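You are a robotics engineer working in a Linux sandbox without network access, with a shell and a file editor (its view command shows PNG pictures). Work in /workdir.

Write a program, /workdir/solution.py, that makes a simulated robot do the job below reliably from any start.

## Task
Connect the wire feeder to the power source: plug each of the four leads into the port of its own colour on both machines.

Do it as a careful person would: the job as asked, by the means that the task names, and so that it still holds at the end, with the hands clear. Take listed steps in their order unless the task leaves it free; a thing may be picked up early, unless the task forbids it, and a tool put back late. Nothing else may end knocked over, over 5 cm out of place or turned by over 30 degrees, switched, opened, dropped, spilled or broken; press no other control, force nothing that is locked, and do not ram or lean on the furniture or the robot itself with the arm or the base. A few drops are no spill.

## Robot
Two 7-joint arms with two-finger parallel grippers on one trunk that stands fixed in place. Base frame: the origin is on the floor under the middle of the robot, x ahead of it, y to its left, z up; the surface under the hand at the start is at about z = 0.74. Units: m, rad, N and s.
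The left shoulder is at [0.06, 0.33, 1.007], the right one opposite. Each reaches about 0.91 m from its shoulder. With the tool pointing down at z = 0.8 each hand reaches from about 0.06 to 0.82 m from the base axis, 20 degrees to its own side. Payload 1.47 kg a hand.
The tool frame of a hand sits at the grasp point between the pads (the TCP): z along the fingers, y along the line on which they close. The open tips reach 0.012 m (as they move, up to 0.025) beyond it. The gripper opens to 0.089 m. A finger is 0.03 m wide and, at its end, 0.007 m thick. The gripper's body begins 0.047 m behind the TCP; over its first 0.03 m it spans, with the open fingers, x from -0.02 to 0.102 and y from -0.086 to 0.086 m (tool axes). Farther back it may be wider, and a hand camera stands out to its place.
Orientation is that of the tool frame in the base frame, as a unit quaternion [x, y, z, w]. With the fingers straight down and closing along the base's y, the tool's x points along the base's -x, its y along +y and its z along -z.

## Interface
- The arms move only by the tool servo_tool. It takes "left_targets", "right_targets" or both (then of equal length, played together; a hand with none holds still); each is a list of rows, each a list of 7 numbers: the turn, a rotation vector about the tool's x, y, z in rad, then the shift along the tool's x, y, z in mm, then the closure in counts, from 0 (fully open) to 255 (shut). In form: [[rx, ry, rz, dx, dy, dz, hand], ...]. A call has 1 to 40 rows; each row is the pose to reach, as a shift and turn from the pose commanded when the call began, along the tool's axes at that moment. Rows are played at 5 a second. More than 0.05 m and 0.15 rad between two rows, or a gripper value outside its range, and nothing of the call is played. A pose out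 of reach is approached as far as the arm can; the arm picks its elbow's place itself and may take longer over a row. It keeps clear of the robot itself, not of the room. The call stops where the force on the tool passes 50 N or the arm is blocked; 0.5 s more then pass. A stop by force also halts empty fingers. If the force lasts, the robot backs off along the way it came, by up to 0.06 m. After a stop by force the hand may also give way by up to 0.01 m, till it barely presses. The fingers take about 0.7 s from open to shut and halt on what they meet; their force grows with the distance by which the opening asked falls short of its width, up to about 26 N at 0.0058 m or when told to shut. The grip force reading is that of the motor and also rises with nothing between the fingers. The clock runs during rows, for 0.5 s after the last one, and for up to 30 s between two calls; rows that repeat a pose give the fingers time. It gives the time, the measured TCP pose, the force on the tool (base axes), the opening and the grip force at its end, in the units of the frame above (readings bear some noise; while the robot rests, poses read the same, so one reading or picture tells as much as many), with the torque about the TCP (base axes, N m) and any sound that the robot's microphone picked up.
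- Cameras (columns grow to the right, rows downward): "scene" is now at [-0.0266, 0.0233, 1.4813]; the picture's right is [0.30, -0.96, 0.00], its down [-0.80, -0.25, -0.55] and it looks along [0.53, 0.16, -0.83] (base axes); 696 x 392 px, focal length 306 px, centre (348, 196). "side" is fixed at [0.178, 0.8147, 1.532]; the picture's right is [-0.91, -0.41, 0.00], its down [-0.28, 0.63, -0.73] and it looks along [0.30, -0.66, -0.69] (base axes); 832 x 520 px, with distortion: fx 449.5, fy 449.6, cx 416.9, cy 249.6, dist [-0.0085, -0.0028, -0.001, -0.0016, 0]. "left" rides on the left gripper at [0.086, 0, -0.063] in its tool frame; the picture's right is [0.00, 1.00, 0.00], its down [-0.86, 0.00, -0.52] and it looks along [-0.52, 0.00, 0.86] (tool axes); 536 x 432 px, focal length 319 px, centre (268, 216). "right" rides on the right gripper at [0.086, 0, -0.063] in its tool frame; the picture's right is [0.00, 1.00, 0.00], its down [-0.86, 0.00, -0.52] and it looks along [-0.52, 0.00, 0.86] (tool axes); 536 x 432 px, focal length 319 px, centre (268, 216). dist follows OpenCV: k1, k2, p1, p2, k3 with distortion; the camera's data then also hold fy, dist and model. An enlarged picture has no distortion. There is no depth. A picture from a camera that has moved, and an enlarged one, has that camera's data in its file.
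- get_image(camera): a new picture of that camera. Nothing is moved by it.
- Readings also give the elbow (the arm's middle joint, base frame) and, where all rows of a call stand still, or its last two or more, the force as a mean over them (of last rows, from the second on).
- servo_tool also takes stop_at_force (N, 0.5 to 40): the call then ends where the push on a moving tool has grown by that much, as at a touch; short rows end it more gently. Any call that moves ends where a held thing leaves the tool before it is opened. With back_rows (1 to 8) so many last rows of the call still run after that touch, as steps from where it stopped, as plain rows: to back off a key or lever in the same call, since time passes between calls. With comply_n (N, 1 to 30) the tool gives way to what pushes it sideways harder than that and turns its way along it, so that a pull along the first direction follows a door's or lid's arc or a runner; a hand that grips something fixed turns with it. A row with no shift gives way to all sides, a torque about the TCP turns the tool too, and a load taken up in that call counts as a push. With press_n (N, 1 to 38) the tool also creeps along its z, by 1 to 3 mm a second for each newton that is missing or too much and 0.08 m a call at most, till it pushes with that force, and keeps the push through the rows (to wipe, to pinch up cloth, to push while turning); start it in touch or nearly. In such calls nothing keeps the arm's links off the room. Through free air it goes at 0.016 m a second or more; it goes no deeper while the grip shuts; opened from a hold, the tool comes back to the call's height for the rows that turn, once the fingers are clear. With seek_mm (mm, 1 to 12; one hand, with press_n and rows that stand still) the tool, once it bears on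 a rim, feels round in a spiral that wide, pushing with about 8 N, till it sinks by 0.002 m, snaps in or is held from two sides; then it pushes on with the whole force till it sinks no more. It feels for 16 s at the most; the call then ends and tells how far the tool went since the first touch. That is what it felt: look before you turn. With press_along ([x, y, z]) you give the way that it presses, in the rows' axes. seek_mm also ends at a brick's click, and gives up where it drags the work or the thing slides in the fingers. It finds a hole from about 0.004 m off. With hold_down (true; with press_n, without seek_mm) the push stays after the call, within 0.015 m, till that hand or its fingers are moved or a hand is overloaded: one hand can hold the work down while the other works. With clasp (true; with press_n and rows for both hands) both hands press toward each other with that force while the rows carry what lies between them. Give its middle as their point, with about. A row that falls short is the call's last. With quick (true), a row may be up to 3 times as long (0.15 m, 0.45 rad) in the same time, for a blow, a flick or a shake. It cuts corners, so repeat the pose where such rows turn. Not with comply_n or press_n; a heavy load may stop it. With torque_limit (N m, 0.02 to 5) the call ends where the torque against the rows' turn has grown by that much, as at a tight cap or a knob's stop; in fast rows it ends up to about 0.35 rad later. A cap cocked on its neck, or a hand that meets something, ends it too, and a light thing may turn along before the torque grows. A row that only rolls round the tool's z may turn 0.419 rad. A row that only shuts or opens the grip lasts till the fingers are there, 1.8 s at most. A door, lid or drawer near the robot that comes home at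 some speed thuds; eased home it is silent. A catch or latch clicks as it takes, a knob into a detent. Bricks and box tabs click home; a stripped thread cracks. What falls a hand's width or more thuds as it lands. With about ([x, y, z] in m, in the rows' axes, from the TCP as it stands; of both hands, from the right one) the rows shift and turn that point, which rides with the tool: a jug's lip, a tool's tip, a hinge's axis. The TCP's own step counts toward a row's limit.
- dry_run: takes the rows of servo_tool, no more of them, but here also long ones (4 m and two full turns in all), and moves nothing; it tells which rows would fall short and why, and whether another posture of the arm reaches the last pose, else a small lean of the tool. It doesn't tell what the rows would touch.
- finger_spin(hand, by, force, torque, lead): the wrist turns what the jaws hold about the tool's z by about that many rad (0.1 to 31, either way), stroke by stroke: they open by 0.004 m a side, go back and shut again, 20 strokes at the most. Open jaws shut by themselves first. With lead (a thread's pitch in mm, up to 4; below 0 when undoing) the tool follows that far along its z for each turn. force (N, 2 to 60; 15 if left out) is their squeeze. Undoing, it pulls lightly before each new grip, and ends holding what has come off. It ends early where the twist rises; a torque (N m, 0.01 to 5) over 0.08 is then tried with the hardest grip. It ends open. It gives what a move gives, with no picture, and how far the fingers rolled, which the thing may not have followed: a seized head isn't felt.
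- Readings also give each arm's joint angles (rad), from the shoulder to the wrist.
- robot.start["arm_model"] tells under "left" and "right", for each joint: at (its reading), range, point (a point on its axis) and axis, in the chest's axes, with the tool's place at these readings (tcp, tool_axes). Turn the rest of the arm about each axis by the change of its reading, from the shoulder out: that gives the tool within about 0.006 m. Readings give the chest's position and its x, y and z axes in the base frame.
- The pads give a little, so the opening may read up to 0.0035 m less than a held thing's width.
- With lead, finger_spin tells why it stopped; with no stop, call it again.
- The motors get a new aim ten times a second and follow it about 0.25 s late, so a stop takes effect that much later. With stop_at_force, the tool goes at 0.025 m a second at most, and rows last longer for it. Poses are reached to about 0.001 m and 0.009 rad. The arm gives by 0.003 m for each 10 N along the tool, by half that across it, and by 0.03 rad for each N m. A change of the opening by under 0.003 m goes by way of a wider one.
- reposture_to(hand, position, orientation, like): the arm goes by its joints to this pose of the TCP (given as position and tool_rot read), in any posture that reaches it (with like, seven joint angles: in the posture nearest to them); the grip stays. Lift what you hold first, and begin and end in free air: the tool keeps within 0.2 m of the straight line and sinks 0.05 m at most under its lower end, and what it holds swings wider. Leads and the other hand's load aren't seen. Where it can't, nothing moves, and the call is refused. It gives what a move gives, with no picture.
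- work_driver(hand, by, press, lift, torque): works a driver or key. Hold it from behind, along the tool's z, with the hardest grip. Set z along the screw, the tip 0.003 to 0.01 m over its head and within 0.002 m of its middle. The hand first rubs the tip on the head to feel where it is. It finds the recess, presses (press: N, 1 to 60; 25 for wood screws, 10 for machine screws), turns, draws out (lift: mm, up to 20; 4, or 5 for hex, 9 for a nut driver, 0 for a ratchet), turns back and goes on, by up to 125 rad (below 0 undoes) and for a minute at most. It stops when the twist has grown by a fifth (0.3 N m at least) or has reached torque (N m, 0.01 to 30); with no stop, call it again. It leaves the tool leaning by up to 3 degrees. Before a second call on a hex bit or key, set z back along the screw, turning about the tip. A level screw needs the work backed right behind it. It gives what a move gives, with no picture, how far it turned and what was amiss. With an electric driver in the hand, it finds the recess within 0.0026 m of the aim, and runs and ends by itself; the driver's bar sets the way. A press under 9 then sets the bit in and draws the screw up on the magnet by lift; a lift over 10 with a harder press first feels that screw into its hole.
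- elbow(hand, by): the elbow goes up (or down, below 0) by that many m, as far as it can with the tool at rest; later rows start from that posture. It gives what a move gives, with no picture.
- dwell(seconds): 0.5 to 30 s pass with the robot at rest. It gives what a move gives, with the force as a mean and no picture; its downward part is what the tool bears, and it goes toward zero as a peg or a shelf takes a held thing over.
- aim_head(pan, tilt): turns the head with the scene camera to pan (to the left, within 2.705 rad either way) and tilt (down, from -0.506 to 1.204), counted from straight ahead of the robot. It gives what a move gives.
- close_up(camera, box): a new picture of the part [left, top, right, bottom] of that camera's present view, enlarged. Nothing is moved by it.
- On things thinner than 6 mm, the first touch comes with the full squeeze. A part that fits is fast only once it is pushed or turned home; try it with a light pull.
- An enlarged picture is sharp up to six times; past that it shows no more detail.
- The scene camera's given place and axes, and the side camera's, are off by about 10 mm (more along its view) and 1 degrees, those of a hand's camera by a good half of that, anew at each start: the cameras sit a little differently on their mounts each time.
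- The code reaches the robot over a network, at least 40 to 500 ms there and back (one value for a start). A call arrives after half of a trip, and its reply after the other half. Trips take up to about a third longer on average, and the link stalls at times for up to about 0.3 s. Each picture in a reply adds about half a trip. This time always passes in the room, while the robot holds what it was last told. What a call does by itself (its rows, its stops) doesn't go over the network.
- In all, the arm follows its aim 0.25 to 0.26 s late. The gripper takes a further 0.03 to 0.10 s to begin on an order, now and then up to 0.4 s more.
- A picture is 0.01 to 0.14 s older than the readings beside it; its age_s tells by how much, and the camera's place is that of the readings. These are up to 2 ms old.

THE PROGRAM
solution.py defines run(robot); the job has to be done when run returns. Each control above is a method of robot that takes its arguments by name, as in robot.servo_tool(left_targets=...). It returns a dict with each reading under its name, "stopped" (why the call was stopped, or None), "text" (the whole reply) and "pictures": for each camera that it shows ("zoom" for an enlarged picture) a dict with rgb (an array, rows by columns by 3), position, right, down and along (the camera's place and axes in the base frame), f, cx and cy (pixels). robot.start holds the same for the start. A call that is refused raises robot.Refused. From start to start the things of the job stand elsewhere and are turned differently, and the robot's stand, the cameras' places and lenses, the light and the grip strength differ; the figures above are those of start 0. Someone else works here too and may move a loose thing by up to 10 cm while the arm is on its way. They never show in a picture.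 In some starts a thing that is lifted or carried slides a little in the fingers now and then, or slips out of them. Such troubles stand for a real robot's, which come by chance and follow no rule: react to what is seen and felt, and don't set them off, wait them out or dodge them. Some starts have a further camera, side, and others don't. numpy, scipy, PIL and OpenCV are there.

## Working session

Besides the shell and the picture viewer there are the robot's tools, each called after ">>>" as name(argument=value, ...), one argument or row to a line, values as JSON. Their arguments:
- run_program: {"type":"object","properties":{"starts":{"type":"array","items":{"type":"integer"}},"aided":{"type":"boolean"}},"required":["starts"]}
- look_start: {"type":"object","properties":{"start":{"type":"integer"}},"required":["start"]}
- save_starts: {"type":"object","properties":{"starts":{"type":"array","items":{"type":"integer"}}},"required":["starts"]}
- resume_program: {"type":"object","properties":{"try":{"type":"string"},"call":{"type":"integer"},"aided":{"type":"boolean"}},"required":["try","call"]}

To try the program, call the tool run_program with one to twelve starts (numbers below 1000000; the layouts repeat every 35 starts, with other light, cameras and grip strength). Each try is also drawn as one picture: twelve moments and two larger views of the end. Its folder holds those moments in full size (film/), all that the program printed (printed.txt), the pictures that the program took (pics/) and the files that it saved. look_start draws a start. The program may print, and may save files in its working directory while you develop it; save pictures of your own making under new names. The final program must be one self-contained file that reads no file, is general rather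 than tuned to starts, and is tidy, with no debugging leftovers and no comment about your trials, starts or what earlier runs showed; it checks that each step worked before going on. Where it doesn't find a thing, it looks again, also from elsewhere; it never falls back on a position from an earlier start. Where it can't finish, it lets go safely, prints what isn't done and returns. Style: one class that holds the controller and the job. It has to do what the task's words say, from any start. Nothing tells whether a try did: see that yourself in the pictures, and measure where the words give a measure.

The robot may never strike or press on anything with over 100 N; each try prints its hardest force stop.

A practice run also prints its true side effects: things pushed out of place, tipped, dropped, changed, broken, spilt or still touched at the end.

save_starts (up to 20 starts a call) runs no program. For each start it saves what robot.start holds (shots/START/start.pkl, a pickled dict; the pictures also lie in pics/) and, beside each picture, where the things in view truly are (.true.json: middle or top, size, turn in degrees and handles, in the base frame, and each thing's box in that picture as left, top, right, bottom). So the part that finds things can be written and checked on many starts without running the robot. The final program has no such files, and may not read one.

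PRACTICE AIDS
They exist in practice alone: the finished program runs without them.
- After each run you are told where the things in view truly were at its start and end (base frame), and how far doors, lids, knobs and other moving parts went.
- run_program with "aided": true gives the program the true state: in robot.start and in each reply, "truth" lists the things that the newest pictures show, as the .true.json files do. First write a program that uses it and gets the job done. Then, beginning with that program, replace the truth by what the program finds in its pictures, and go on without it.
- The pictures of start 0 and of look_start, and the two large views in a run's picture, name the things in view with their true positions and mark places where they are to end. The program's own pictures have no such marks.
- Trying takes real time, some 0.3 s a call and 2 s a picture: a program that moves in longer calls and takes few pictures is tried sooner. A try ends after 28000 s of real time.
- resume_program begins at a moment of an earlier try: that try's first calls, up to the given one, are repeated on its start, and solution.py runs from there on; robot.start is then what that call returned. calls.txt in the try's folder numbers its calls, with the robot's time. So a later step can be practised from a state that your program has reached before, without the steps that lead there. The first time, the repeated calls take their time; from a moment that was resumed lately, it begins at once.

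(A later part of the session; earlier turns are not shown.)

```bash
cd /workdir && cat src/p7*.py
```

```text
    # ------------------------------------------------------------------ handling

    def holding(self, hand, radius):
        return max(2 * radius - 0.0045, 0.0015) < self.readings[hand + "_grip_width"] < 2 * radius + 0.003

    def come_over(self, hand, grasp):
        """Bring a hand over a grasp, and chart what lies under it; None if it didn't get there."""
        self.opening[hand] = grasp.opening
        near = self.apart(self.aim[hand], grasp.hover)[0] < 0.13
        if not self.move(hand, *([grasp.hover] if near else self.approach_path(hand, grasp.hover)), rest=3):
            return None
        views = [self.look(hand)]
        self.keep('hover', views)  # DEV
        return self.chart(views, grasp.pose[0], np.array([0.15, 0.15]), 0.0006)

    def close_on(self, hand, grasp):
        """Lower the open fingers round a thing and shut them. Where they don't hold it then, they leave it again."""
        place, axes = grasp.pose
        if self.move(hand, (place + 0.03 * UP, axes), (place + 0.016 * UP, axes), step=0.005, rest=0, stop_at_force=8):
            if self.move(hand, grasp.pose, step=0.002, stop_at_force=5):
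                self.settle(hand, grasp.pose)
            else:
                self.move(hand, self.shifted(hand, 0.001 * UP))
        if self.pose(hand)[0][2] - place[2] < 0.012:
            self.set_opening(hand, 0.0)
            if self.holding(hand, grasp.radius):
                return True
        self.log('NO GRIP')  # DEV
        self.let_go(hand, 0.04 * UP)
        return False

    def let_go(self, hand, shift):
        """Open the fingers just clear of what they hold, and take the hand away."""
        if not self.opening[hand]:
            self.set_opening(hand, max(self.readings[hand + "_grip_width"], 0.012) + 2.5 * PLAY)
        self.move(hand, self.shifted(hand, shift), step=0.012, rest=0)

    def carry(self, hand, *path):
        """Take a lead along a path; where it is caught, go back the same way. Tells whether it came to the end."""
        start = self.aim[hand]
        if self.move(hand, *path, step=0.02, turn=0.1, rest=3, stop_at_force=SNAG):
            return True
        if self.readings[hand + "_grip_width"] > 0.002:
            self.log('SNAG')  # DEV
            come = self.apart(start, self.aim[hand])[0]
            passed = itertools.takewhile(lambda pose: self.apart(start, pose)[0] < come, path)
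            self.move(hand, *list(passed)[::-1], (start[0] + 0.01 * UP, start[1]), step=0.02, turn=0.1)
        return False

    def put_down(self, hand):
        """Empty a hand where it is: away from the panels, and not before what it holds is down."""
        nearest = min(self.machines, key=lambda machine: np.linalg.norm(machine.middle - self.aim[hand][0]))
        back = max(0.04 - self.path_clearance([self.aim[hand]], 0.018), 0.0)
        self.move(hand, self.shifted(hand, -back * heading(nearest.yaw)), step=0.008, rest=0)
        if not self.opening[hand] and self.readings[hand + "_grip_width"] > 0.002:
            place, axes = self.aim[hand]
            height = (place[2] + self.hand_points(0.018) @ axes[2]).min() - self.table
            self.move(hand, self.shifted(hand, (0.002 - height) * UP), step=0.004, stop_at_force=4)
        self.let_go(hand, 0.04 * UP)
        self.opening[hand] = 0.06

    def measure_hold(self, view, held):
        """See how a plug sits in the fingers. Tells whether it can be put into a port like that."""
        if not self.holding(view.camera, BARREL_RADIUS[held.colour]):
            return False
        place, axes = view.tool
        tip, way = place + axes @ held.tip, axes @ heading(0.0, held.lean)
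        close = self.zoom(view, [tip, tip - (PIN_TIP + FERRULE_END) * way], 0.01)
        middle, way, clearness = self.fit_outline(close, held.colour, tip - PIN_TIP * way, way, (
            np.arange(-10, 8.1, 0.5), (-0.6, 0.0, 0.6), np.arange(-6, 8.1, 2), np.arange(-36, 37, 6)))
        tip, way = (middle + PIN_TIP * way - place) @ axes * (1, 0, 1), way @ axes
        lean = np.arctan2(way[2], way[0])
        if clearness > 0.4:
            held.tip, held.lean = tip, np.clip(lean, *PORT_LEANS)
        nose = (tip - HEEL * (-1, 0, 1)) @ heading(0.0, held.lean) - PIN_LENGTH
        self.inhand(close, held, nose, lean)  # DEV
        return clearness > 0.4 and abs(lean - held.lean) < 0.12 and nose > 0.0

    def pick_plug(self, hand, plug, grasp, patience):
        """Look at a plug from close by, following it if it has moved, and take it. Gives the grasp, or None."""
        for _ in range(3):
            chart = self.come_over(hand, grasp)
            shown = self.find_plugs(chart, plug.colour) if chart else []
            if not shown:
                self.log('not seen from hover')  # DEV
                self.misses.append(plug)
                return None
            plug = min(shown, key=lambda each: np.linalg.norm(each.place - plug.place))
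            planned, grasp = grasp, self.plug_grasp(plug, grasp.lean)
            self.log('hover', plug.colour, plug.place, plug.yaw, plug.parts, 'clutter', grasp.clutter, 'moved', *self.apart(planned.pose, grasp.pose))  # DEV
            distance, angle = self.apart(planned.pose, grasp.pose)
            if angle > 1.0 or self.path_clearance([self.aim[hand], grasp.hover, grasp.pose], grasp.opening) < 0.006:
                return None
            if distance < 0.015 and angle < 0.25:
                if grasp.clutter > patience or not self.close_on(hand, grasp):
                    return None
                if self.measure_hold(self.look(hand), grasp.held):
                    return grasp
                self.let_go(hand, 0.04 * UP)
                return None
            if not self.reaches(hand, grasp.hover, grasp.pose):
                return None
        return None

    def depth(self, hand, machine, held):
        """How far the tip of the held plug's pin is behind the panel."""
        place, axes = self.pose(hand)
        return (place + axes @ held.tip - machine.middle) @ heading(machine.yaw)

    def push_home(self, hand, machine, held):
        """Ease the pin into its hole, feeling for that if need be, and push. Tells whether the plug is fast."""
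        inward, earlier = heading(machine.yaw), len(self.sounds)

        def latched():
            return self.sounds[earlier:][-1:] == ["snap"]

        stroke = PIN_LENGTH + 0.003 - self.depth(hand, machine, held)
        self.move(hand, self.shifted(hand, stroke * inward), step=0.0012, stop_at_force=3)
        self.log('touch depth', self.depth(hand, machine, held), latched())  # DEV
        for entered, push in ((-PIN_LENGTH, {"press_n": 20, "seek_mm": 7, "rest": 4}),
                              (ENTERED, {"press_n": 24, "comply_n": 2, "rest": 14})):
            if (not latched() and self.holding(hand, BARREL_RADIUS[held.colour])
                    and entered < self.depth(hand, machine, held) < PIN_LENGTH + 0.003):
                self.move(hand, self.aim[hand], press_along=(inward @ self.aim[hand][1]).tolist(), **push)
                self.log('push', push['press_n'], 'depth', self.depth(hand, machine, held), latched())  # DEV
        if not latched() or not self.holding(hand, BARREL_RADIUS[held.colour]):
            return latched()
        seated = self.depth(hand, machine, held)
        self.move(hand, self.shifted(hand, -0.007 * inward), step=0.0007, stop_at_force=4)
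        self.log('pull came', seated - self.depth(hand, machine, held), bool(self.readings['stopped']))  # DEV
        return latched() and seated - self.depth(hand, machine, held) < 0.003

    def insert(self, hand, machine, held):
        """From before the port, check port and plug and push the plug home. Tells whether it is fast."""
        for _ in range(3):
            view = self.look(hand)
            if not self.measure_hold(view, held) or not self.port_is_there(view, machine, held.colour):
                return False
            path = [self.port_pose(machine, held, gap) for gap in (0.014, 0.004, -PIN_LENGTH)]
            if not self.reaches(hand, *path):
                return False
            if self.move(hand, *path[:2], step=0.008, turn=0.05, stop_at_force=8):
                self.settle(hand, path[1])
                if self.push_home(hand, machine, held):
                    return True
            if not self.back_out(hand, machine, held):
                return False
        return False

    def back_out(self, hand, machine, held):
        """Draw a plug that isn't fast straight out, to where it is checked. Tells whether it is still in the hand."""
        if self.move(hand, self.shifted(hand, -(self.depth(hand, machine, held) + 0.025) * heading(machine.yaw)),
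                     step=0.004, rest=3):
            self.aim[hand] = self.pose(hand)
            self.move(hand, self.port_pose(machine, held, STAGE_GAP, 0.025), step=0.012, rest=3)
        return self.holding(hand, BARREL_RADIUS[held.colour])

    def port_is_there(self, view, machine, colour):
        """Whether a view shows a port's disc where it was measured; where not, the machines are measured anew."""
        shown = self.spot_port(view, machine, colour, 0.012)
        self.log('port seen off', None if shown is None else 1000 * (shown - self.port(machine, colour)))  # DEV
        self.measured = shown is not None and np.linalg.norm(shown - self.port(machine, colour)) < 0.005
        return self.measured

    def leave_plug(self, hand, machine, colour):
        machine.plugged.add(colour)
        self.let_go(hand, 0.045 * UP - 0.025 * heading(machine.yaw))

    def deliver(self, hand, plug, machine, grasp):
        """Take a plug from the table to its port, or back to the table if it doesn't go in."""
        grasp = self.pick_plug(hand, plug, grasp, 25 + 40 * machine.setbacks[plug.colour])
        if grasp is None:
            return
        path = self.carry_path(self.aim[hand], machine, grasp.held)
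        if path is not None and self.carry(hand, *path):
            if self.insert(hand, machine, grasp.held):
                self.leave_plug(hand, machine, plug.colour)
                return
            if self.holding(hand, grasp.radius):
                self.carry(hand, *path[::-1])
        self.put_down(hand)

    def plug_in(self, plug, machine):
        """Plug in a loose plug if a hand can take it as it lies. Tells whether that was tried."""
        patience = 25 * machine.setbacks[plug.colour]
        plans = [plan for plan in self.plug_plans(plug, machine) if plug.score and plan[0].clutter <= patience]
        self.log('plans', len(plans), 'clutter', self.plug_grasp(plug, LEANS[0]).clutter)  # DEV
        for hand in self.hands_for([plug.place, self.port(machine, plug.colour)]) if plans else ():
            for grasp, path in plans:
                if self.reaches(hand, *self.approach_path(hand, grasp.hover), *path):
                    self.log('deliver', hand, plug.colour, 'lean', grasp.lean)  # DEV
                    self.deliver(hand, plug, machine, grasp)
                    return True
        return False

    def shift(self, hand, plug, grasp, goal):
        """Centre a grasp on its lead from close by, if that still lies there, and carry the lead to a goal."""
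        across = np.arange(-0.02, 0.0201, 0.001)
        for _ in range(3):
            chart = self.come_over(hand, grasp)
            if chart is None:
                return
            points = self.spread(grasp.spot, grasp.yaw, np.linspace(-0.008, 0.008, 5), across)
            profile = self.read(chart, chart.like[plug.colour], points).mean(0)
            profile = ndimage.gaussian_filter1d(profile, 500 * grasp.radius)
            best = np.argmax(profile - 5 * np.abs(across))
            spot = grasp.spot + 0.85 * across[best] * heading(grasp.yaw + np.pi / 2)
            grasp = self.grasp(chart, spot, grasp.radius, grasp.yaw, grasp.lean)
            self.log('centre', across[best], profile[best], 'clutter', grasp.clutter)  # DEV
            if profile[best] < 0.4 or self.path_clearance([grasp.hover, grasp.pose], grasp.opening) < 0.004:
                self.log('lead not at the spot')  # DEV
                self.misses.append(plug)
                return
            if abs(across[best]) < 0.006:
                if self.close_on(hand, grasp):
                    lift = (0.04 if plug.score else 0.08) * UP
                    self.carry(hand, self.shifted(hand, lift), (goal[0] + lift, goal[1]))
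                    self.put_down(hand)
                return

    def lay_out(self, plug, machine):
        """Move a plug that lies badly to a better place, by itself or by its cable. Tells whether that was tried."""
        rests = list(itertools.islice(self.resting_places(plug, machine), 4))
        grasps = list(itertools.islice(self.shift_grasps(plug), 12))
        turn = machine.setbacks[plug.colour] // 3
        rests, grasps = (each[turn % max(len(each), 1):] + each[:turn % max(len(each), 1)] for each in (rests, grasps))
        self.log('rests', len(rests), 'grasps', len(grasps))  # DEV
        for hand in self.hands_for([plug.place, rests[0].place, grasps[0].spot]) if rests and grasps else ():
            for grasp, rest in itertools.product(grasps, rests):
                swing = Rotation.from_euler("z", wrap(rest.yaw - plug.yaw)).as_matrix()
                goal = (rest.place + swing @ (grasp.pose[0] - plug.place), swing @ grasp.pose[1])
                path = [grasp.pose, (grasp.pose[0] + 0.04 * UP, grasp.pose[1]), (goal[0] + 0.05 * UP, goal[1]), goal]
                if (self.table_margin(goal[0]) > 0.03 and self.path_clearance(path, grasp.opening) > 0.006
                        and self.reaches(hand, *self.approach_path(hand, grasp.hover), *path)):
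                    self.log('lay out', hand, plug.colour, plug.place[:2], round(np.degrees(plug.yaw)), 'to', rest.place[:2], round(np.degrees(rest.yaw)), 'spot', grasp.spot[:2], 'r', grasp.radius, 'lean', grasp.lean, 'clutter', grasp.clutter)  # DEV
                    self.shift(hand, plug, grasp, goal)
                    return True
        return False

    # ---------------------------------------------------------------- inspection

    def plug_gap(self, view, machine, colour):
        """How far the plug in a port stands out from its seat; None if no plug of its colour is in it."""
        inward, port = heading(machine.yaw), self.port(machine, colour)
        close = self.zoom(view, [port, port - (PIN_TIP + FERRULE_END) * inward], 0.012)
        middle, _, clearness = self.fit_outline(close, colour, port - BARREL_HALF * inward, inward, (
            np.arange(-13, 1.1, 0.25), (-0.6, 0.0, 0.6), (0.0,), (0.0,)), with_pin=False)
        ray = unit(middle - self.eye(close)[0])
        gap = np.linalg.lstsq(np.column_stack([inward, ray]), port - middle, rcond=None)[0][0] - BARREL_HALF
        across = unit(np.cross(ray, inward))
        barrel = self.sample(close, middle + np.linspace(-0.012, 0.0, 9)[:, None, None] * inward
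                             + np.linspace(-0.005, 0.005, 9)[None, :, None] * across)
        plain = ~self.is_wood(barrel, 1.0) & (np.max([self.tint(barrel, each) for each in COLOURS[:3]], axis=0) < 0.5)
        coloured = np.mean(plain if colour == "black" else self.tint(barrel, colour) > 0.5)
        self.keep('port', [close], colour=colour, machine=machine)  # DEV
        self.log('PORT', colour, 'gap', round(1000 * gap, 1), 'clear', round(clearness, 2), 'coloured', round(coloured, 2))  # DEV
        return gap if clearness > 0.35 and coloured > 0.45 and gap < PIN_LENGTH else None

    def inspect(self, machine):
        """Look down on a machine's ports. Gives the gap of each plug in them, or None if no hand gets there."""
        target = machine.middle - 0.025 * heading(machine.yaw)
        for hand in self.hands_for([machine.middle]):
            for lean, distance in ((0.75, 0.27), (0.6, 0.3), (0.9, 0.25)):
                pose = self.viewpoint(target, hand_axes(machine.yaw, lean), distance, 0.25 + CAMERA_TILT - lean)
                path = self.approach_path(hand, pose)
                if (self.path_clearance([self.aim[hand], *path], WIDE) > 0.015 and self.reaches(hand, *path)
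                        and self.move(hand, *path, rest=3)):
                    view = self.look(hand)
                    gaps = {colour: self.plug_gap(view, machine, colour) for colour in COLOURS}
                    self.withdraw(hand, self.survey_pose(hand))
                    return {colour: gap for colour, gap in gaps.items() if gap is not None}
        return None

    def reseat(self, machine, colour, gap):
        """Take a plug that stands loose in its port, and push it home."""
        lean, radius = LEANS[0], BARREL_RADIUS[colour]
        over_heel = heading(0.0, lean - np.pi / 2)
        held = Record(colour=colour, lean=lean, tip=HEEL + radius * over_heel + heading(0.0, lean) * (
            PIN_LENGTH + FREE_NOSE - 2 * HEEL[0] * np.cos(lean)))
        grasp = Record(pose=self.port_pose(machine, held, gap - PIN_LENGTH), radius=radius)
        hover = self.port_pose(machine, held, gap + 0.01, 0.05)
        for hand in self.hands_for([self.port(machine, colour)]):
            path = [*self.approach_path(hand, self.port_pose(machine, held, 0.06, 0.06)), hover]
            if self.reaches(hand, *path, grasp.pose):
                self.opening[hand] = 2 * (radius + PLAY)
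                if self.move(hand, *path) and self.close_on(hand, grasp):
                    if (self.push_home(hand, machine, held)
                            or self.back_out(hand, machine, held) and self.insert(hand, machine, held)):
                        self.leave_plug(hand, machine, colour)
                    else:
                        machine.plugged.discard(colour)
                        self.put_down(hand)
                self.withdraw(hand, self.survey_pose(hand))
                return
```

```bash
cd /workdir && cat src/p8*.py src/p9*.py src/p4*.py
```

```text
    # ----------------------------------------------------------------------- job

    def check_ports(self):
        """See which ports hold their plugs, and push home those that stand loose."""
        self.sounds.clear()
        self.stand_by()
        for machine in self.machines:
            gaps = self.inspect(machine)
            machine.seated = {colour for colour, gap in (gaps or {}).items() if gap < SEATED}
            if gaps is not None:
                machine.plugged = set(gaps)
                for colour in machine.plugged - machine.seated:
                    self.log('RESEAT', colour)  # DEV
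                    self.reseat(machine, colour, gaps[colour])

    def advance(self):
        """Look over the table and deal with one plug. Tells whether there was one that a hand could get at."""
        for thorough in (False, True):
            errands = self.errands(self.survey(thorough))
            self.log('errands', *[f"{p.colour}({p.place[0]:.3f},{p.place[1]:.3f},{np.degrees(p.yaw):.0f},{p.score:.2f})" for p, m in errands])  # DEV
            for plug, machine in errands:
                ways = (self.plug_in, self.lay_out)
                if any(way(plug, machine) for way in (ways[::-1] if machine.setbacks[plug.colour] % 4 == 3 else ways)):
                    machine.setbacks[plug.colour] += plug.colour not in machine.plugged
                    self.log('=== ', plug.colour, 'IN' if plug.colour in machine.plugged else 'not in')  # DEV
                    return True
        return False

    def unfinished(self):
        """The ports that have not been seen with their plugs seated."""
        return [f"the {colour} port of the {side} machine" for side, machine in zip(HANDS, self.machines)
                for colour in COLOURS if colour not in machine.seated]

    def work(self):
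        idle = 0
        for _ in range(ROUNDS):
            if not self.measured:
                self.measured = self.measure_machines()
                idle += not self.measured
            elif "pop" in self.sounds or all(len(machine.plugged) == len(COLOURS) for machine in self.machines):
                self.check_ports()
                if not self.unfinished():
                    return
            elif not self.advance():
                idle += 1
                self.check_ports()
            if idle > 2:
                return
        if self.measured:
            self.check_ports()

    def run(self):
        for _ in range(3):
            try:
                self.work()
                break
            except self.robot.Refused as refusal:
                print("A call was refused:", refusal)
                for hand in HANDS:
                    if not self.opening[hand]:
                        self.put_down(hand)
        for hand in HANDS:
            self.withdraw(hand, self.park_pose(hand))
        if len(self.machines) < 2:
            print("Not done: the two machines were not found, and no lead is plugged in.")
        elif self.unfinished():
            print("Not done: no plug was seen seated in " + ", ".join(self.unfinished()) + ".")
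        else:
            print("Done: all four leads are seated in both machines.")
        self.finish()  # DEV
    # DEVBEGIN
    count = 0
    truth = []

    def log(self, *a):
        with open('log.txt', 'a') as f:
            print(f"[{self.readings['clock']}]", *[np.round(np.asarray(x, float), 4).tolist() if isinstance(x, (np.ndarray, float, np.floating)) else x for x in a], file=f)

    def trace(self, hand, goal, options):
        r = self.readings
        extra = [l[:110] for l in r['text'].split('\n') if not l.startswith(('left_', 'right_', 'chest', 'head pan', 'clock', 'left j', 'right j'))]
        d, a = self.apart(goal, self.pose(hand))
        self.log('   .', hand[0], r[hand + '_position'], f'err {1000 * d:.1f} {a:.3f} F', r[hand + '_contact_force'], 'w', r[hand + '_grip_width'], 'q', np.round(r[hand + '_joint angles'], 1), *extra)

    def keep(self, name, views, **more):
        import pickle, copy
        self.count += 1
        small = []
        for v in views:
            v = copy.copy(v); v.gains = self.gains[v.camera]
            v.rgb = cv2.imencode('.png', np.rint(v.rgb / v.gains).clip(0, 255).astype(np.uint8))[1]; small.append(v)
        pickle.dump(dict(views=small, machines=self.machines, mount=self.mount, table=self.table, outline=self.table_outline, truth=self.truth, clock=self.readings['clock'], **more), open(f'k{self.count:03d}_{name}.pkl', 'wb'))
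        self.log('kept', self.count, name)

    def inhand(self, v, held, nose, lean):
        place, axes = v.tool
        self.keep('inhand', [v], held=held)
        T = [t for t in self.truth if t['name'] == held.colour + ' plug']
        msg = ''
        if T:
            t = min(T, key=lambda t: np.linalg.norm(t['centre'] - place))
            way = axes @ np.array([np.cos(lean), 0, np.sin(lean)])
            e = np.array(t['centre']) - (place + axes @ held.tip - 0.027 * way)
            msg = 'true-est: along %.1f across %.1f up %.1f tilt %.0f' % (1000 * e @ way, 1000 * e @ axes[:, 1], 1000 * e[2], t['tilt'] - 90 - np.degrees(np.arcsin(way[2])))
        self.log('INHAND nose %.1f lean %.2f' % (1000 * nose, lean), msg)

    def finish(self):
        print('setbacks', [{k: v for k, v in m.setbacks.items() if v} for m in self.machines])
        print('ports', [(c, np.round(self.port(m, c) - 0.013 * heading(m.yaw), 3).tolist()) for c in COLOURS for m in self.machines], file=open('log.txt', 'a'))
    # DEVEND


def run(robot):
    LeadPlugger(robot).run()
    # ----------------------------------------------------------------- clearance

    @staticmethod
    @functools.lru_cache
    def hand_points(opening):
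        """Points on the outline of a hand and its wrist, in tool axes."""
        half = opening / 2
        boxes = [((-0.016, 0.016), half + 0.007, (0.0, 0.025)), ((-0.016, 0.016), half + 0.02, (-0.03, 0.015)),
                 ((-0.008, 0.008), 0.055 + 0.7 * half, (-0.07, -0.04)), ((-0.024, 0.024), 0.052, (-0.1, -0.047)),
                 ((-0.04, 0.04), 0.052, (-0.19, -0.1)), ((-0.058, 0.0), 0.018, (-0.123, -0.084)),
                 ((0.07, 0.112), 0.02, (-0.105, -0.075)), ((0.07, 0.102), 0.02, (-0.075, -0.062))]
        points = [point for x, y, z in boxes
                  for point in itertools.product(np.linspace(*x, 3), (-y, 0.0, y), np.linspace(*z, 4))]
        points += [(radius * np.cos(angle), radius * np.sin(angle), z) for angle in np.arange(16) * np.pi / 8
                   for radius, z in ((0.06, -0.2), (0.075, -0.23), (0.08, -0.26), (0.075, -0.3))]
        return np.array(points)

    def machine_distance(self, points):
        """How far points are from the machines and the plugs in their ports; below 0 inside of them."""
        distances = []
        for machine in self.machines:
            local = (points - machine.middle) @ np.column_stack([*self.panel_axes(machine), UP])
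            half = np.array([MACHINE_DEPTH / 2, MACHINE_HALF_WIDTH, MACHINE_HEIGHT])
            beyond = np.abs(local - [MACHINE_DEPTH / 2 - 0.003, 0.0, -PORT_HEIGHT]) - half
            distances.append(np.linalg.norm(np.maximum(beyond, 0), axis=-1) + np.minimum(beyond.max(-1), 0))
            for colour in machine.plugged:
                out, aside, over = np.moveaxis(local, -1, 0)
                aside = aside - PORT_PITCH * (machine.order.index(colour) - 1.5)
                distances.append(np.linalg.norm([np.maximum(-out - 0.035, 0), aside, over], axis=0) - 0.012)
        return np.min(distances, axis=0)

    def path_clearance(self, path, opening, *load):
        """How near a hand, with the points of its load, comes to the machines along a path."""
        outline = np.vstack([self.hand_points(opening), *load])
        poses = [path[0], *self.subdivide(path, 0.015, 0.08)]
        return self.machine_distance(np.array([place + outline @ axes.T for place, axes in poses])).min()
```

```bash
cd /workdir && cat src/p2*.py src/p3*.py
```

```text
    # ------------------------------------------------------------------- cameras

    def view(self, camera, picture):
        view = Record(camera=camera, rgb=np.asarray(picture["rgb"], np.float32), f=picture["f"],
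                      centre=np.array([picture["cx"], picture["cy"]]) - 0.5,
                      place=np.array(picture["position"], float),
                      axes=np.column_stack([picture["right"], picture["down"], picture["along"]]))
        if camera in HANDS:
            view.tool, view.opening = self.pose(camera), self.readings[camera + "_grip_width"]
        self.balance(view)
        return view

    def balance(self, view):
        """Take the camera's colour cast out of a view, judging it by the table's top."""
        pixels = np.dstack(np.meshgrid(*(np.arange(0, size, 6) for size in view.rgb.shape[1::-1])))
        x, y, _ = np.moveaxis(self.cast(view, pixels, self.table), -1, 0)
        rgb = view.rgb[::6, ::6]
        wood = (np.abs(x - 0.47) < 0.2) & (np.abs(y) < 0.45) & self.is_wood(rgb, 2.0) & (rgb[..., 0] > 70)
        if wood.mean() > 0.1:
            gains = WOOD / np.median(rgb[wood], axis=0)
            self.gains[view.camera] = (gains / gains.mean()).astype(np.float32)
        view.rgb = view.rgb * self.gains[view.camera]

    def look(self, camera, box=None):
        """A new view from a camera, of the whole picture or of a box in it."""
        if box is None:
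            reply = self.robot.get_image(camera=camera)
        else:
            reply = self.robot.close_up(camera=camera, box=[int(edge) for edge in box])
        self.truth = reply.get('truth', [])  # DEV
        return self.view(camera, reply["pictures"][camera if box is None else "zoom"])

    def zoom(self, view, points, margin):
        """A new, enlarged view of some points of a view, with a margin in m around them."""
        pixels = self.project(view, np.array(points))
        border = margin * view.f / np.linalg.norm(points[0] - view.place)
        size = np.array(view.rgb.shape[1::-1])
        half = size * min(np.max((np.ptp(pixels, axis=0) / 2 + border) / size), 0.5)
        middle = np.clip((pixels.min(0) + pixels.max(0)) / 2, half, size - half)
        return self.look(view.camera, [*(middle - half), *(middle + half)])

    def eye(self, view):
        """The place and axes of a view's camera, corrected for how it sits on its mount."""
        mount = self.mount[view.camera]
        return view.place + view.axes @ mount[:3], view.axes @ Rotation.from_rotvec(mount[3:]).as_matrix()

    def project(self, view, points):
        place, axes = self.eye(view)
        local = (points - place) @ axes
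        return view.centre + view.f * local[..., :2] / np.maximum(local[..., 2:], 1e-3)

    def cast(self, view, pixels, height):
        """Where the rays of pixels meet a level plane."""
        place, axes = self.eye(view)
        rays = (pixels - view.centre) / view.f @ axes[:, :2].T + axes[:, 2]
        return place + rays * (height - place[2]) / np.minimum(rays[..., 2:], -1e-3)

    def sample(self, view, points, image=None):
        """The picture's values at a grid of points in the room; NaN outside the picture."""
        pixels = np.clip(self.project(view, points), -1e4, 1e4).astype(np.float32)
        return cv2.remap(view.rgb if image is None else image, pixels[..., 0], pixels[..., 1],
                         cv2.INTER_LINEAR, borderValue=(np.nan,) * 4)

    @staticmethod
    def chroma(rgb):
        """The logarithms of red over green and of green over blue."""
        red, green, blue = np.moveaxis(np.log(rgb + 8.0), -1, 0)
        return red - green, green - blue

    def is_wood(self, rgb, leeway):
        (warm, sunny), (wood_warm, wood_sunny) = self.chroma(rgb), self.chroma(WOOD)
        return (np.abs(warm - wood_warm) < 0.11 * leeway) & (np.abs(sunny - wood_sunny) < 0.17 * leeway)

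    def tint(self, rgb, colour):
        """From 0 to 1, how clearly pixels are red, yellow or blue, whatever their brightness."""
        warm, sunny = self.chroma(rgb)
        if colour == "red":
            excess = warm - 0.3 * np.maximum(sunny, 0) - 0.48
        elif colour == "yellow":
            excess = np.minimum(sunny - np.maximum(warm, 0.15) - 0.42, 0.65 - warm)
        else:
            excess = np.minimum(-sunny - 0.2, 0.05 - warm)
        return np.clip(0.5 + excess / 0.4, 0, 1)

    # ------------------------------------------------------------------ machines

    @staticmethod
    def panel_axes(machine):
        """The way into a machine's ports, and the way to the left along its panel."""
        return heading(machine.yaw), heading(machine.yaw + np.pi / 2)

    def port(self, machine, colour):
        return machine.middle + self.panel_axes(machine)[1] * PORT_PITCH * (machine.order.index(colour) - 1.5)

    def rings(self, machine, middle, radii, count):
        """Points on circles in a panel, by direction and radius."""
        angles = np.linspace(0, 2 * np.pi, count, endpoint=False)
        spokes = np.outer(np.cos(angles), self.panel_axes(machine)[1]) + np.outer(np.sin(angles), UP)
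        return middle + spokes[:, None, :] * np.asarray(radii)[None, :, None]

    def discs(self, view, colour):
        """Places at port height of the blobs that have a port's colour, size and shape."""
        mask = (self.tint(cv2.GaussianBlur(view.rgb, (0, 0), 0.7), colour) > 0.6).astype(np.uint8)
        places = []
        for outline in cv2.findContours(mask, cv2.RETR_EXTERNAL, cv2.CHAIN_APPROX_NONE)[0]:
            middle, sides, _ = cv2.minAreaRect(outline)
            place = self.cast(view, np.array(middle), self.table + PORT_HEIGHT)
            diameter = 2 * PORT_RADIUS * view.f / ((place - view.place) @ view.axes[:, 2])
            if 0.6 < (max(sides) + 1) / diameter < 1.5 and (min(sides) + 1) / diameter > 0.25:
                places.append(place)
        return places

    def panels(self, view):
        """The machines whose whole row of ports a view shows, roughly placed."""
        bright, found = COLOURS[:3], []
        for places in itertools.product(*(self.discs(view, colour) for colour in bright)):
            places = np.array(places)
            first, last = places[np.argmin(places[:, 1])], places[np.argmax(places[:, 1])]
            if not 1.7 < np.linalg.norm(last - first) / PORT_PITCH < 3.3:
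                continue
            left = unit(last - first)
            slots = np.rint((places - first) @ left / PORT_PITCH).astype(int)
            origins = places - np.outer(slots, left) * PORT_PITCH
            if len(set(slots)) < 3 or np.abs(origins - origins.mean(0)).max() > 0.008:
                continue
            rivals = []
            for spare in set(range(slots.max() - 3, 4)) - set(slots):
                row = dict(zip([*slots, spare], COLOURS))
                machine = Record(middle=origins.mean(0) + left * PORT_PITCH * (min(row) + 1.5),
                                 yaw=np.arctan2(-left[0], left[1]), order=[row[slot] for slot in sorted(row)],
                                 plugged=set(), seated=set(), setbacks=Counter())
                black = self.spot_port(view, machine, "black", 0.012)
                if black is not None:
                    light = np.nan_to_num(self.sample(view, self.rings(machine, black, (0.01, 0.023), 24))).max(-1)
                    rivals.append((np.percentile(light[:, 1], 30) / (np.percentile(light[:, 0], 80) + 1), machine))
            contrast, machine = max(rivals, key=lambda rival: rival[0], default=(0.0, None))
            if contrast > 1.15:
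                found.append(machine)
        return found

    def port_likeness(self, rgb, colour):
        """From 0 to 1, how much a patch of a panel looks like the disc of a port."""
        if colour != "black":
            return self.tint(rgb, colour)
        light = rgb.max(-1)
        return np.clip(1.6 - 1.8 * light / (np.nanpercentile(light, 75) + 1), 0, 1)

    def spot_port(self, view, machine, colour, reach):
        """The point of a panel, within reach of where a port should be, that most looks like its middle."""
        cell, left = 0.001, self.panel_axes(machine)[1]
        border = int(1.3 * PORT_RADIUS / cell)
        steps = cell * np.arange(-border - int(reach / cell), border + int(reach / cell) + 1)
        grid = self.port(machine, colour) + steps[None, :, None] * left + steps[:, None, None] * UP
        patch = self.sample(view, grid)
        if np.isnan(patch).mean() > 0.4:
            return None
        radius = cell * np.hypot(*np.mgrid[-border:border + 1, -border:border + 1])
        disc, rim = radius < PORT_RADIUS, (radius >= PORT_RADIUS) & (radius < border * cell)
        match = cv2.matchTemplate(np.nan_to_num(self.port_likeness(patch, colour)).astype(np.float32),
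                                  (disc / disc.sum() - rim / rim.sum()).astype(np.float32), cv2.TM_CCORR)
        row, column = np.unravel_index(match.argmax(), match.shape)
        return grid[row + border, column + border] if match.max() > 0.25 else None

    def sight_port(self, view, machine, colour, reach):
        """The pixel of a port's middle, from a fit to the edge of its disc; None if it isn't in plain view."""
        middle = self.spot_port(view, machine, colour, reach)
        if middle is None:
            return None
        radii = PORT_RADIUS + np.linspace(-0.004, 0.004, 81)
        angles = np.linspace(0, 2 * np.pi, 72, endpoint=False)
        shape = np.column_stack([np.cos(angles), np.sin(angles), np.ones(72), np.cos(2 * angles), np.sin(2 * angles)])
        for _ in range(2):
            spokes = self.sample(view, self.rings(machine, middle, radii, 72))
            if np.isnan(spokes).any():
                return None
            inner, outer = spokes[:, :12].mean(1), spokes[:, -12:].mean(1)
            contrast = np.median(inner - outer, axis=0)
            strength = (inner - outer) @ contrast
            inside = (spokes - outer[:, None]) @ contrast / np.maximum(strength, 1.0)[:, None]
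            edge = radii[0] + np.clip(2 * inside - 0.5, 0, 1).mean(1) * np.ptp(radii)
            plain = strength > 0.5 * contrast @ contrast
            good = plain
            for limit in (0.0015, 0.0008, 0.0005):
                if good.sum() < 50:
                    return None
                fit = np.linalg.lstsq(shape[good], edge[good], rcond=None)[0]
                good = plain & (np.abs(shape @ fit - edge) < limit)
            middle = middle + fit[0] * self.panel_axes(machine)[1] + fit[1] * UP
        return self.project(view, middle)

    def port_sightings(self, view, afresh):
        """The ports that a view shows: found afresh, or looked up where the machines are thought to be."""
        sightings = []
        for shown in self.panels(view) if afresh else self.machines:
            machine = min(self.machines, key=lambda known: np.linalg.norm(known.middle - shown.middle))
            for colour in COLOURS:
                pixel = self.sight_port(view, shown, colour, 0.006)
                if pixel is not None:
                    sightings.append((view, machine, colour, pixel))
        return sightings

    def calibrate(self, views):
        """Fit the cameras' mounts, the machines' places and the table's height to the ports in the views.

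        Gives for each hand how unsure the place of its camera still is, in m.
        """
        def misses(values):
            self.mount.update(zip(HANDS, values[:12].reshape(2, 6)))
            self.table = values[12]
            for machine, (x, y, yaw) in zip(self.machines, values[13:].reshape(2, 3)):
                machine.middle, machine.yaw = np.array([x, y, self.table + PORT_HEIGHT]), yaw
            pixels = [(self.project(view, self.port(machine, colour)) - pixel) / 0.15
                      for view, machine, colour, pixel in sightings]
            return np.concatenate([*pixels, values[:12] / np.tile([0.02] * 3 + [0.04] * 3, 2),
                                   (values[12:] - guess[12:]) / 0.2])

        for afresh in (True, False):
            sightings = [sighting for view in views for sighting in self.port_sightings(view, afresh)]
            guess = np.concatenate([*(self.mount[hand] for hand in HANDS), [self.table],
                                    *([*machine.middle[:2], machine.yaw] for machine in self.machines)])
            fit = optimize.least_squares(misses, guess, x_scale=0.01, loss="soft_l1", f_scale=2.0)
            misses(fit.x)
        spread = np.sqrt(np.diag(np.linalg.pinv(fit.jac.T @ fit.jac)))
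        self.log('calib', len(sightings), 'rms px', 0.15 * np.sqrt(np.mean(fit.fun[:2 * len(sightings)] ** 2)), 'x', fit.x, 'sd', spread)  # DEV
        return dict(zip(HANDS, (spread[:3].max(), spread[6:9].max())))

    def note_machines(self, view):
        """Take the rough places of the machines from a view. Tells whether both are known now."""
        for shown in self.panels(view):
            known = [machine for machine in self.machines if np.linalg.norm(machine.middle - shown.middle) < 0.15]
            if not known and len(self.machines) < 2:
                self.machines.append(shown)
            elif known and known[0].order == shown.order:
                known[0].middle, known[0].yaw = shown.middle, shown.yaw
        self.machines.sort(key=lambda machine: -machine.middle[1])
        return len(self.machines) == 2

    def find_machines(self):
        """Find both machines with the head's camera: first ahead, then farther round."""
        height, width = self.robot.start["pictures"]["scene"]["rgb"].shape[:2]
        for pan, tilt in ((0.1, 0.85), (0.5, 0.85), (-0.35, 0.85), (0.1, 0.55), (0.1, 1.15)):
            self.take(self.robot.aim_head(pan=pan, tilt=tilt))
            for margin in (0.27, 0.15):
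                box = np.array([margin, margin, 1 - margin, 1 - margin]) * [width, height, width, height]
                if self.note_machines(self.look("scene", box)):
                    return True
        return False

    @staticmethod
    def viewpoint(target, axes, distance, above=0.0):
        """The pose with these axes whose camera sees a target at a distance, an angle above its middle."""
        ray = np.array([-np.sin(CAMERA_TILT - above), 0.0, np.cos(CAMERA_TILT - above)])
        return target - axes @ (CAMERA_PLACE + distance * ray), axes

    def tour(self, hand, machine):
        """Views of a machine's panel from several sides, as far as the hand gets there."""
        views = []
        for yaw, lean, roll, distance, above in STATIONS:
            axes = hand_axes(machine.yaw + HANDS[hand] * yaw, lean, HANDS[hand] * roll)
            pose = self.viewpoint(machine.middle, axes, distance, above)
            if self.path_clearance([self.aim[hand], pose], WIDE) > 0.04 and self.reaches(hand, pose):
                if self.move(hand, pose, rest=3):
                    views.append(self.look(hand))
                    self.note_machines(views[-1])
            else: self.log('station skipped', hand, yaw, lean, self.path_clearance([self.aim[hand], pose], WIDE))  # DEV
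        self.withdraw(hand, self.park_pose(hand))
        return views

    def measure_machines(self):
        """Find the machines, and calibrate both hand cameras on their ports. Tells whether that worked."""
        views = [self.view(hand, self.robot.start["pictures"][hand]) for hand in HANDS]
        for hand in HANDS:
            self.withdraw(hand, self.park_pose(hand))
        if not self.find_machines():
            return False
        for view in views:
            self.note_machines(view)
        unsure = list(HANDS)
        for machines in (self.machines[:], self.machines[::-1], self.machines[:]):
            for hand, machine in zip(HANDS, machines):
                if hand in unsure:
                    views += self.tour(hand, machine)
            spread = self.calibrate(views)
            unsure = [hand for hand in HANDS if spread[hand] > 0.0004]
            if not unsure:
                break
        return max(spread.values()) < 0.0015
```

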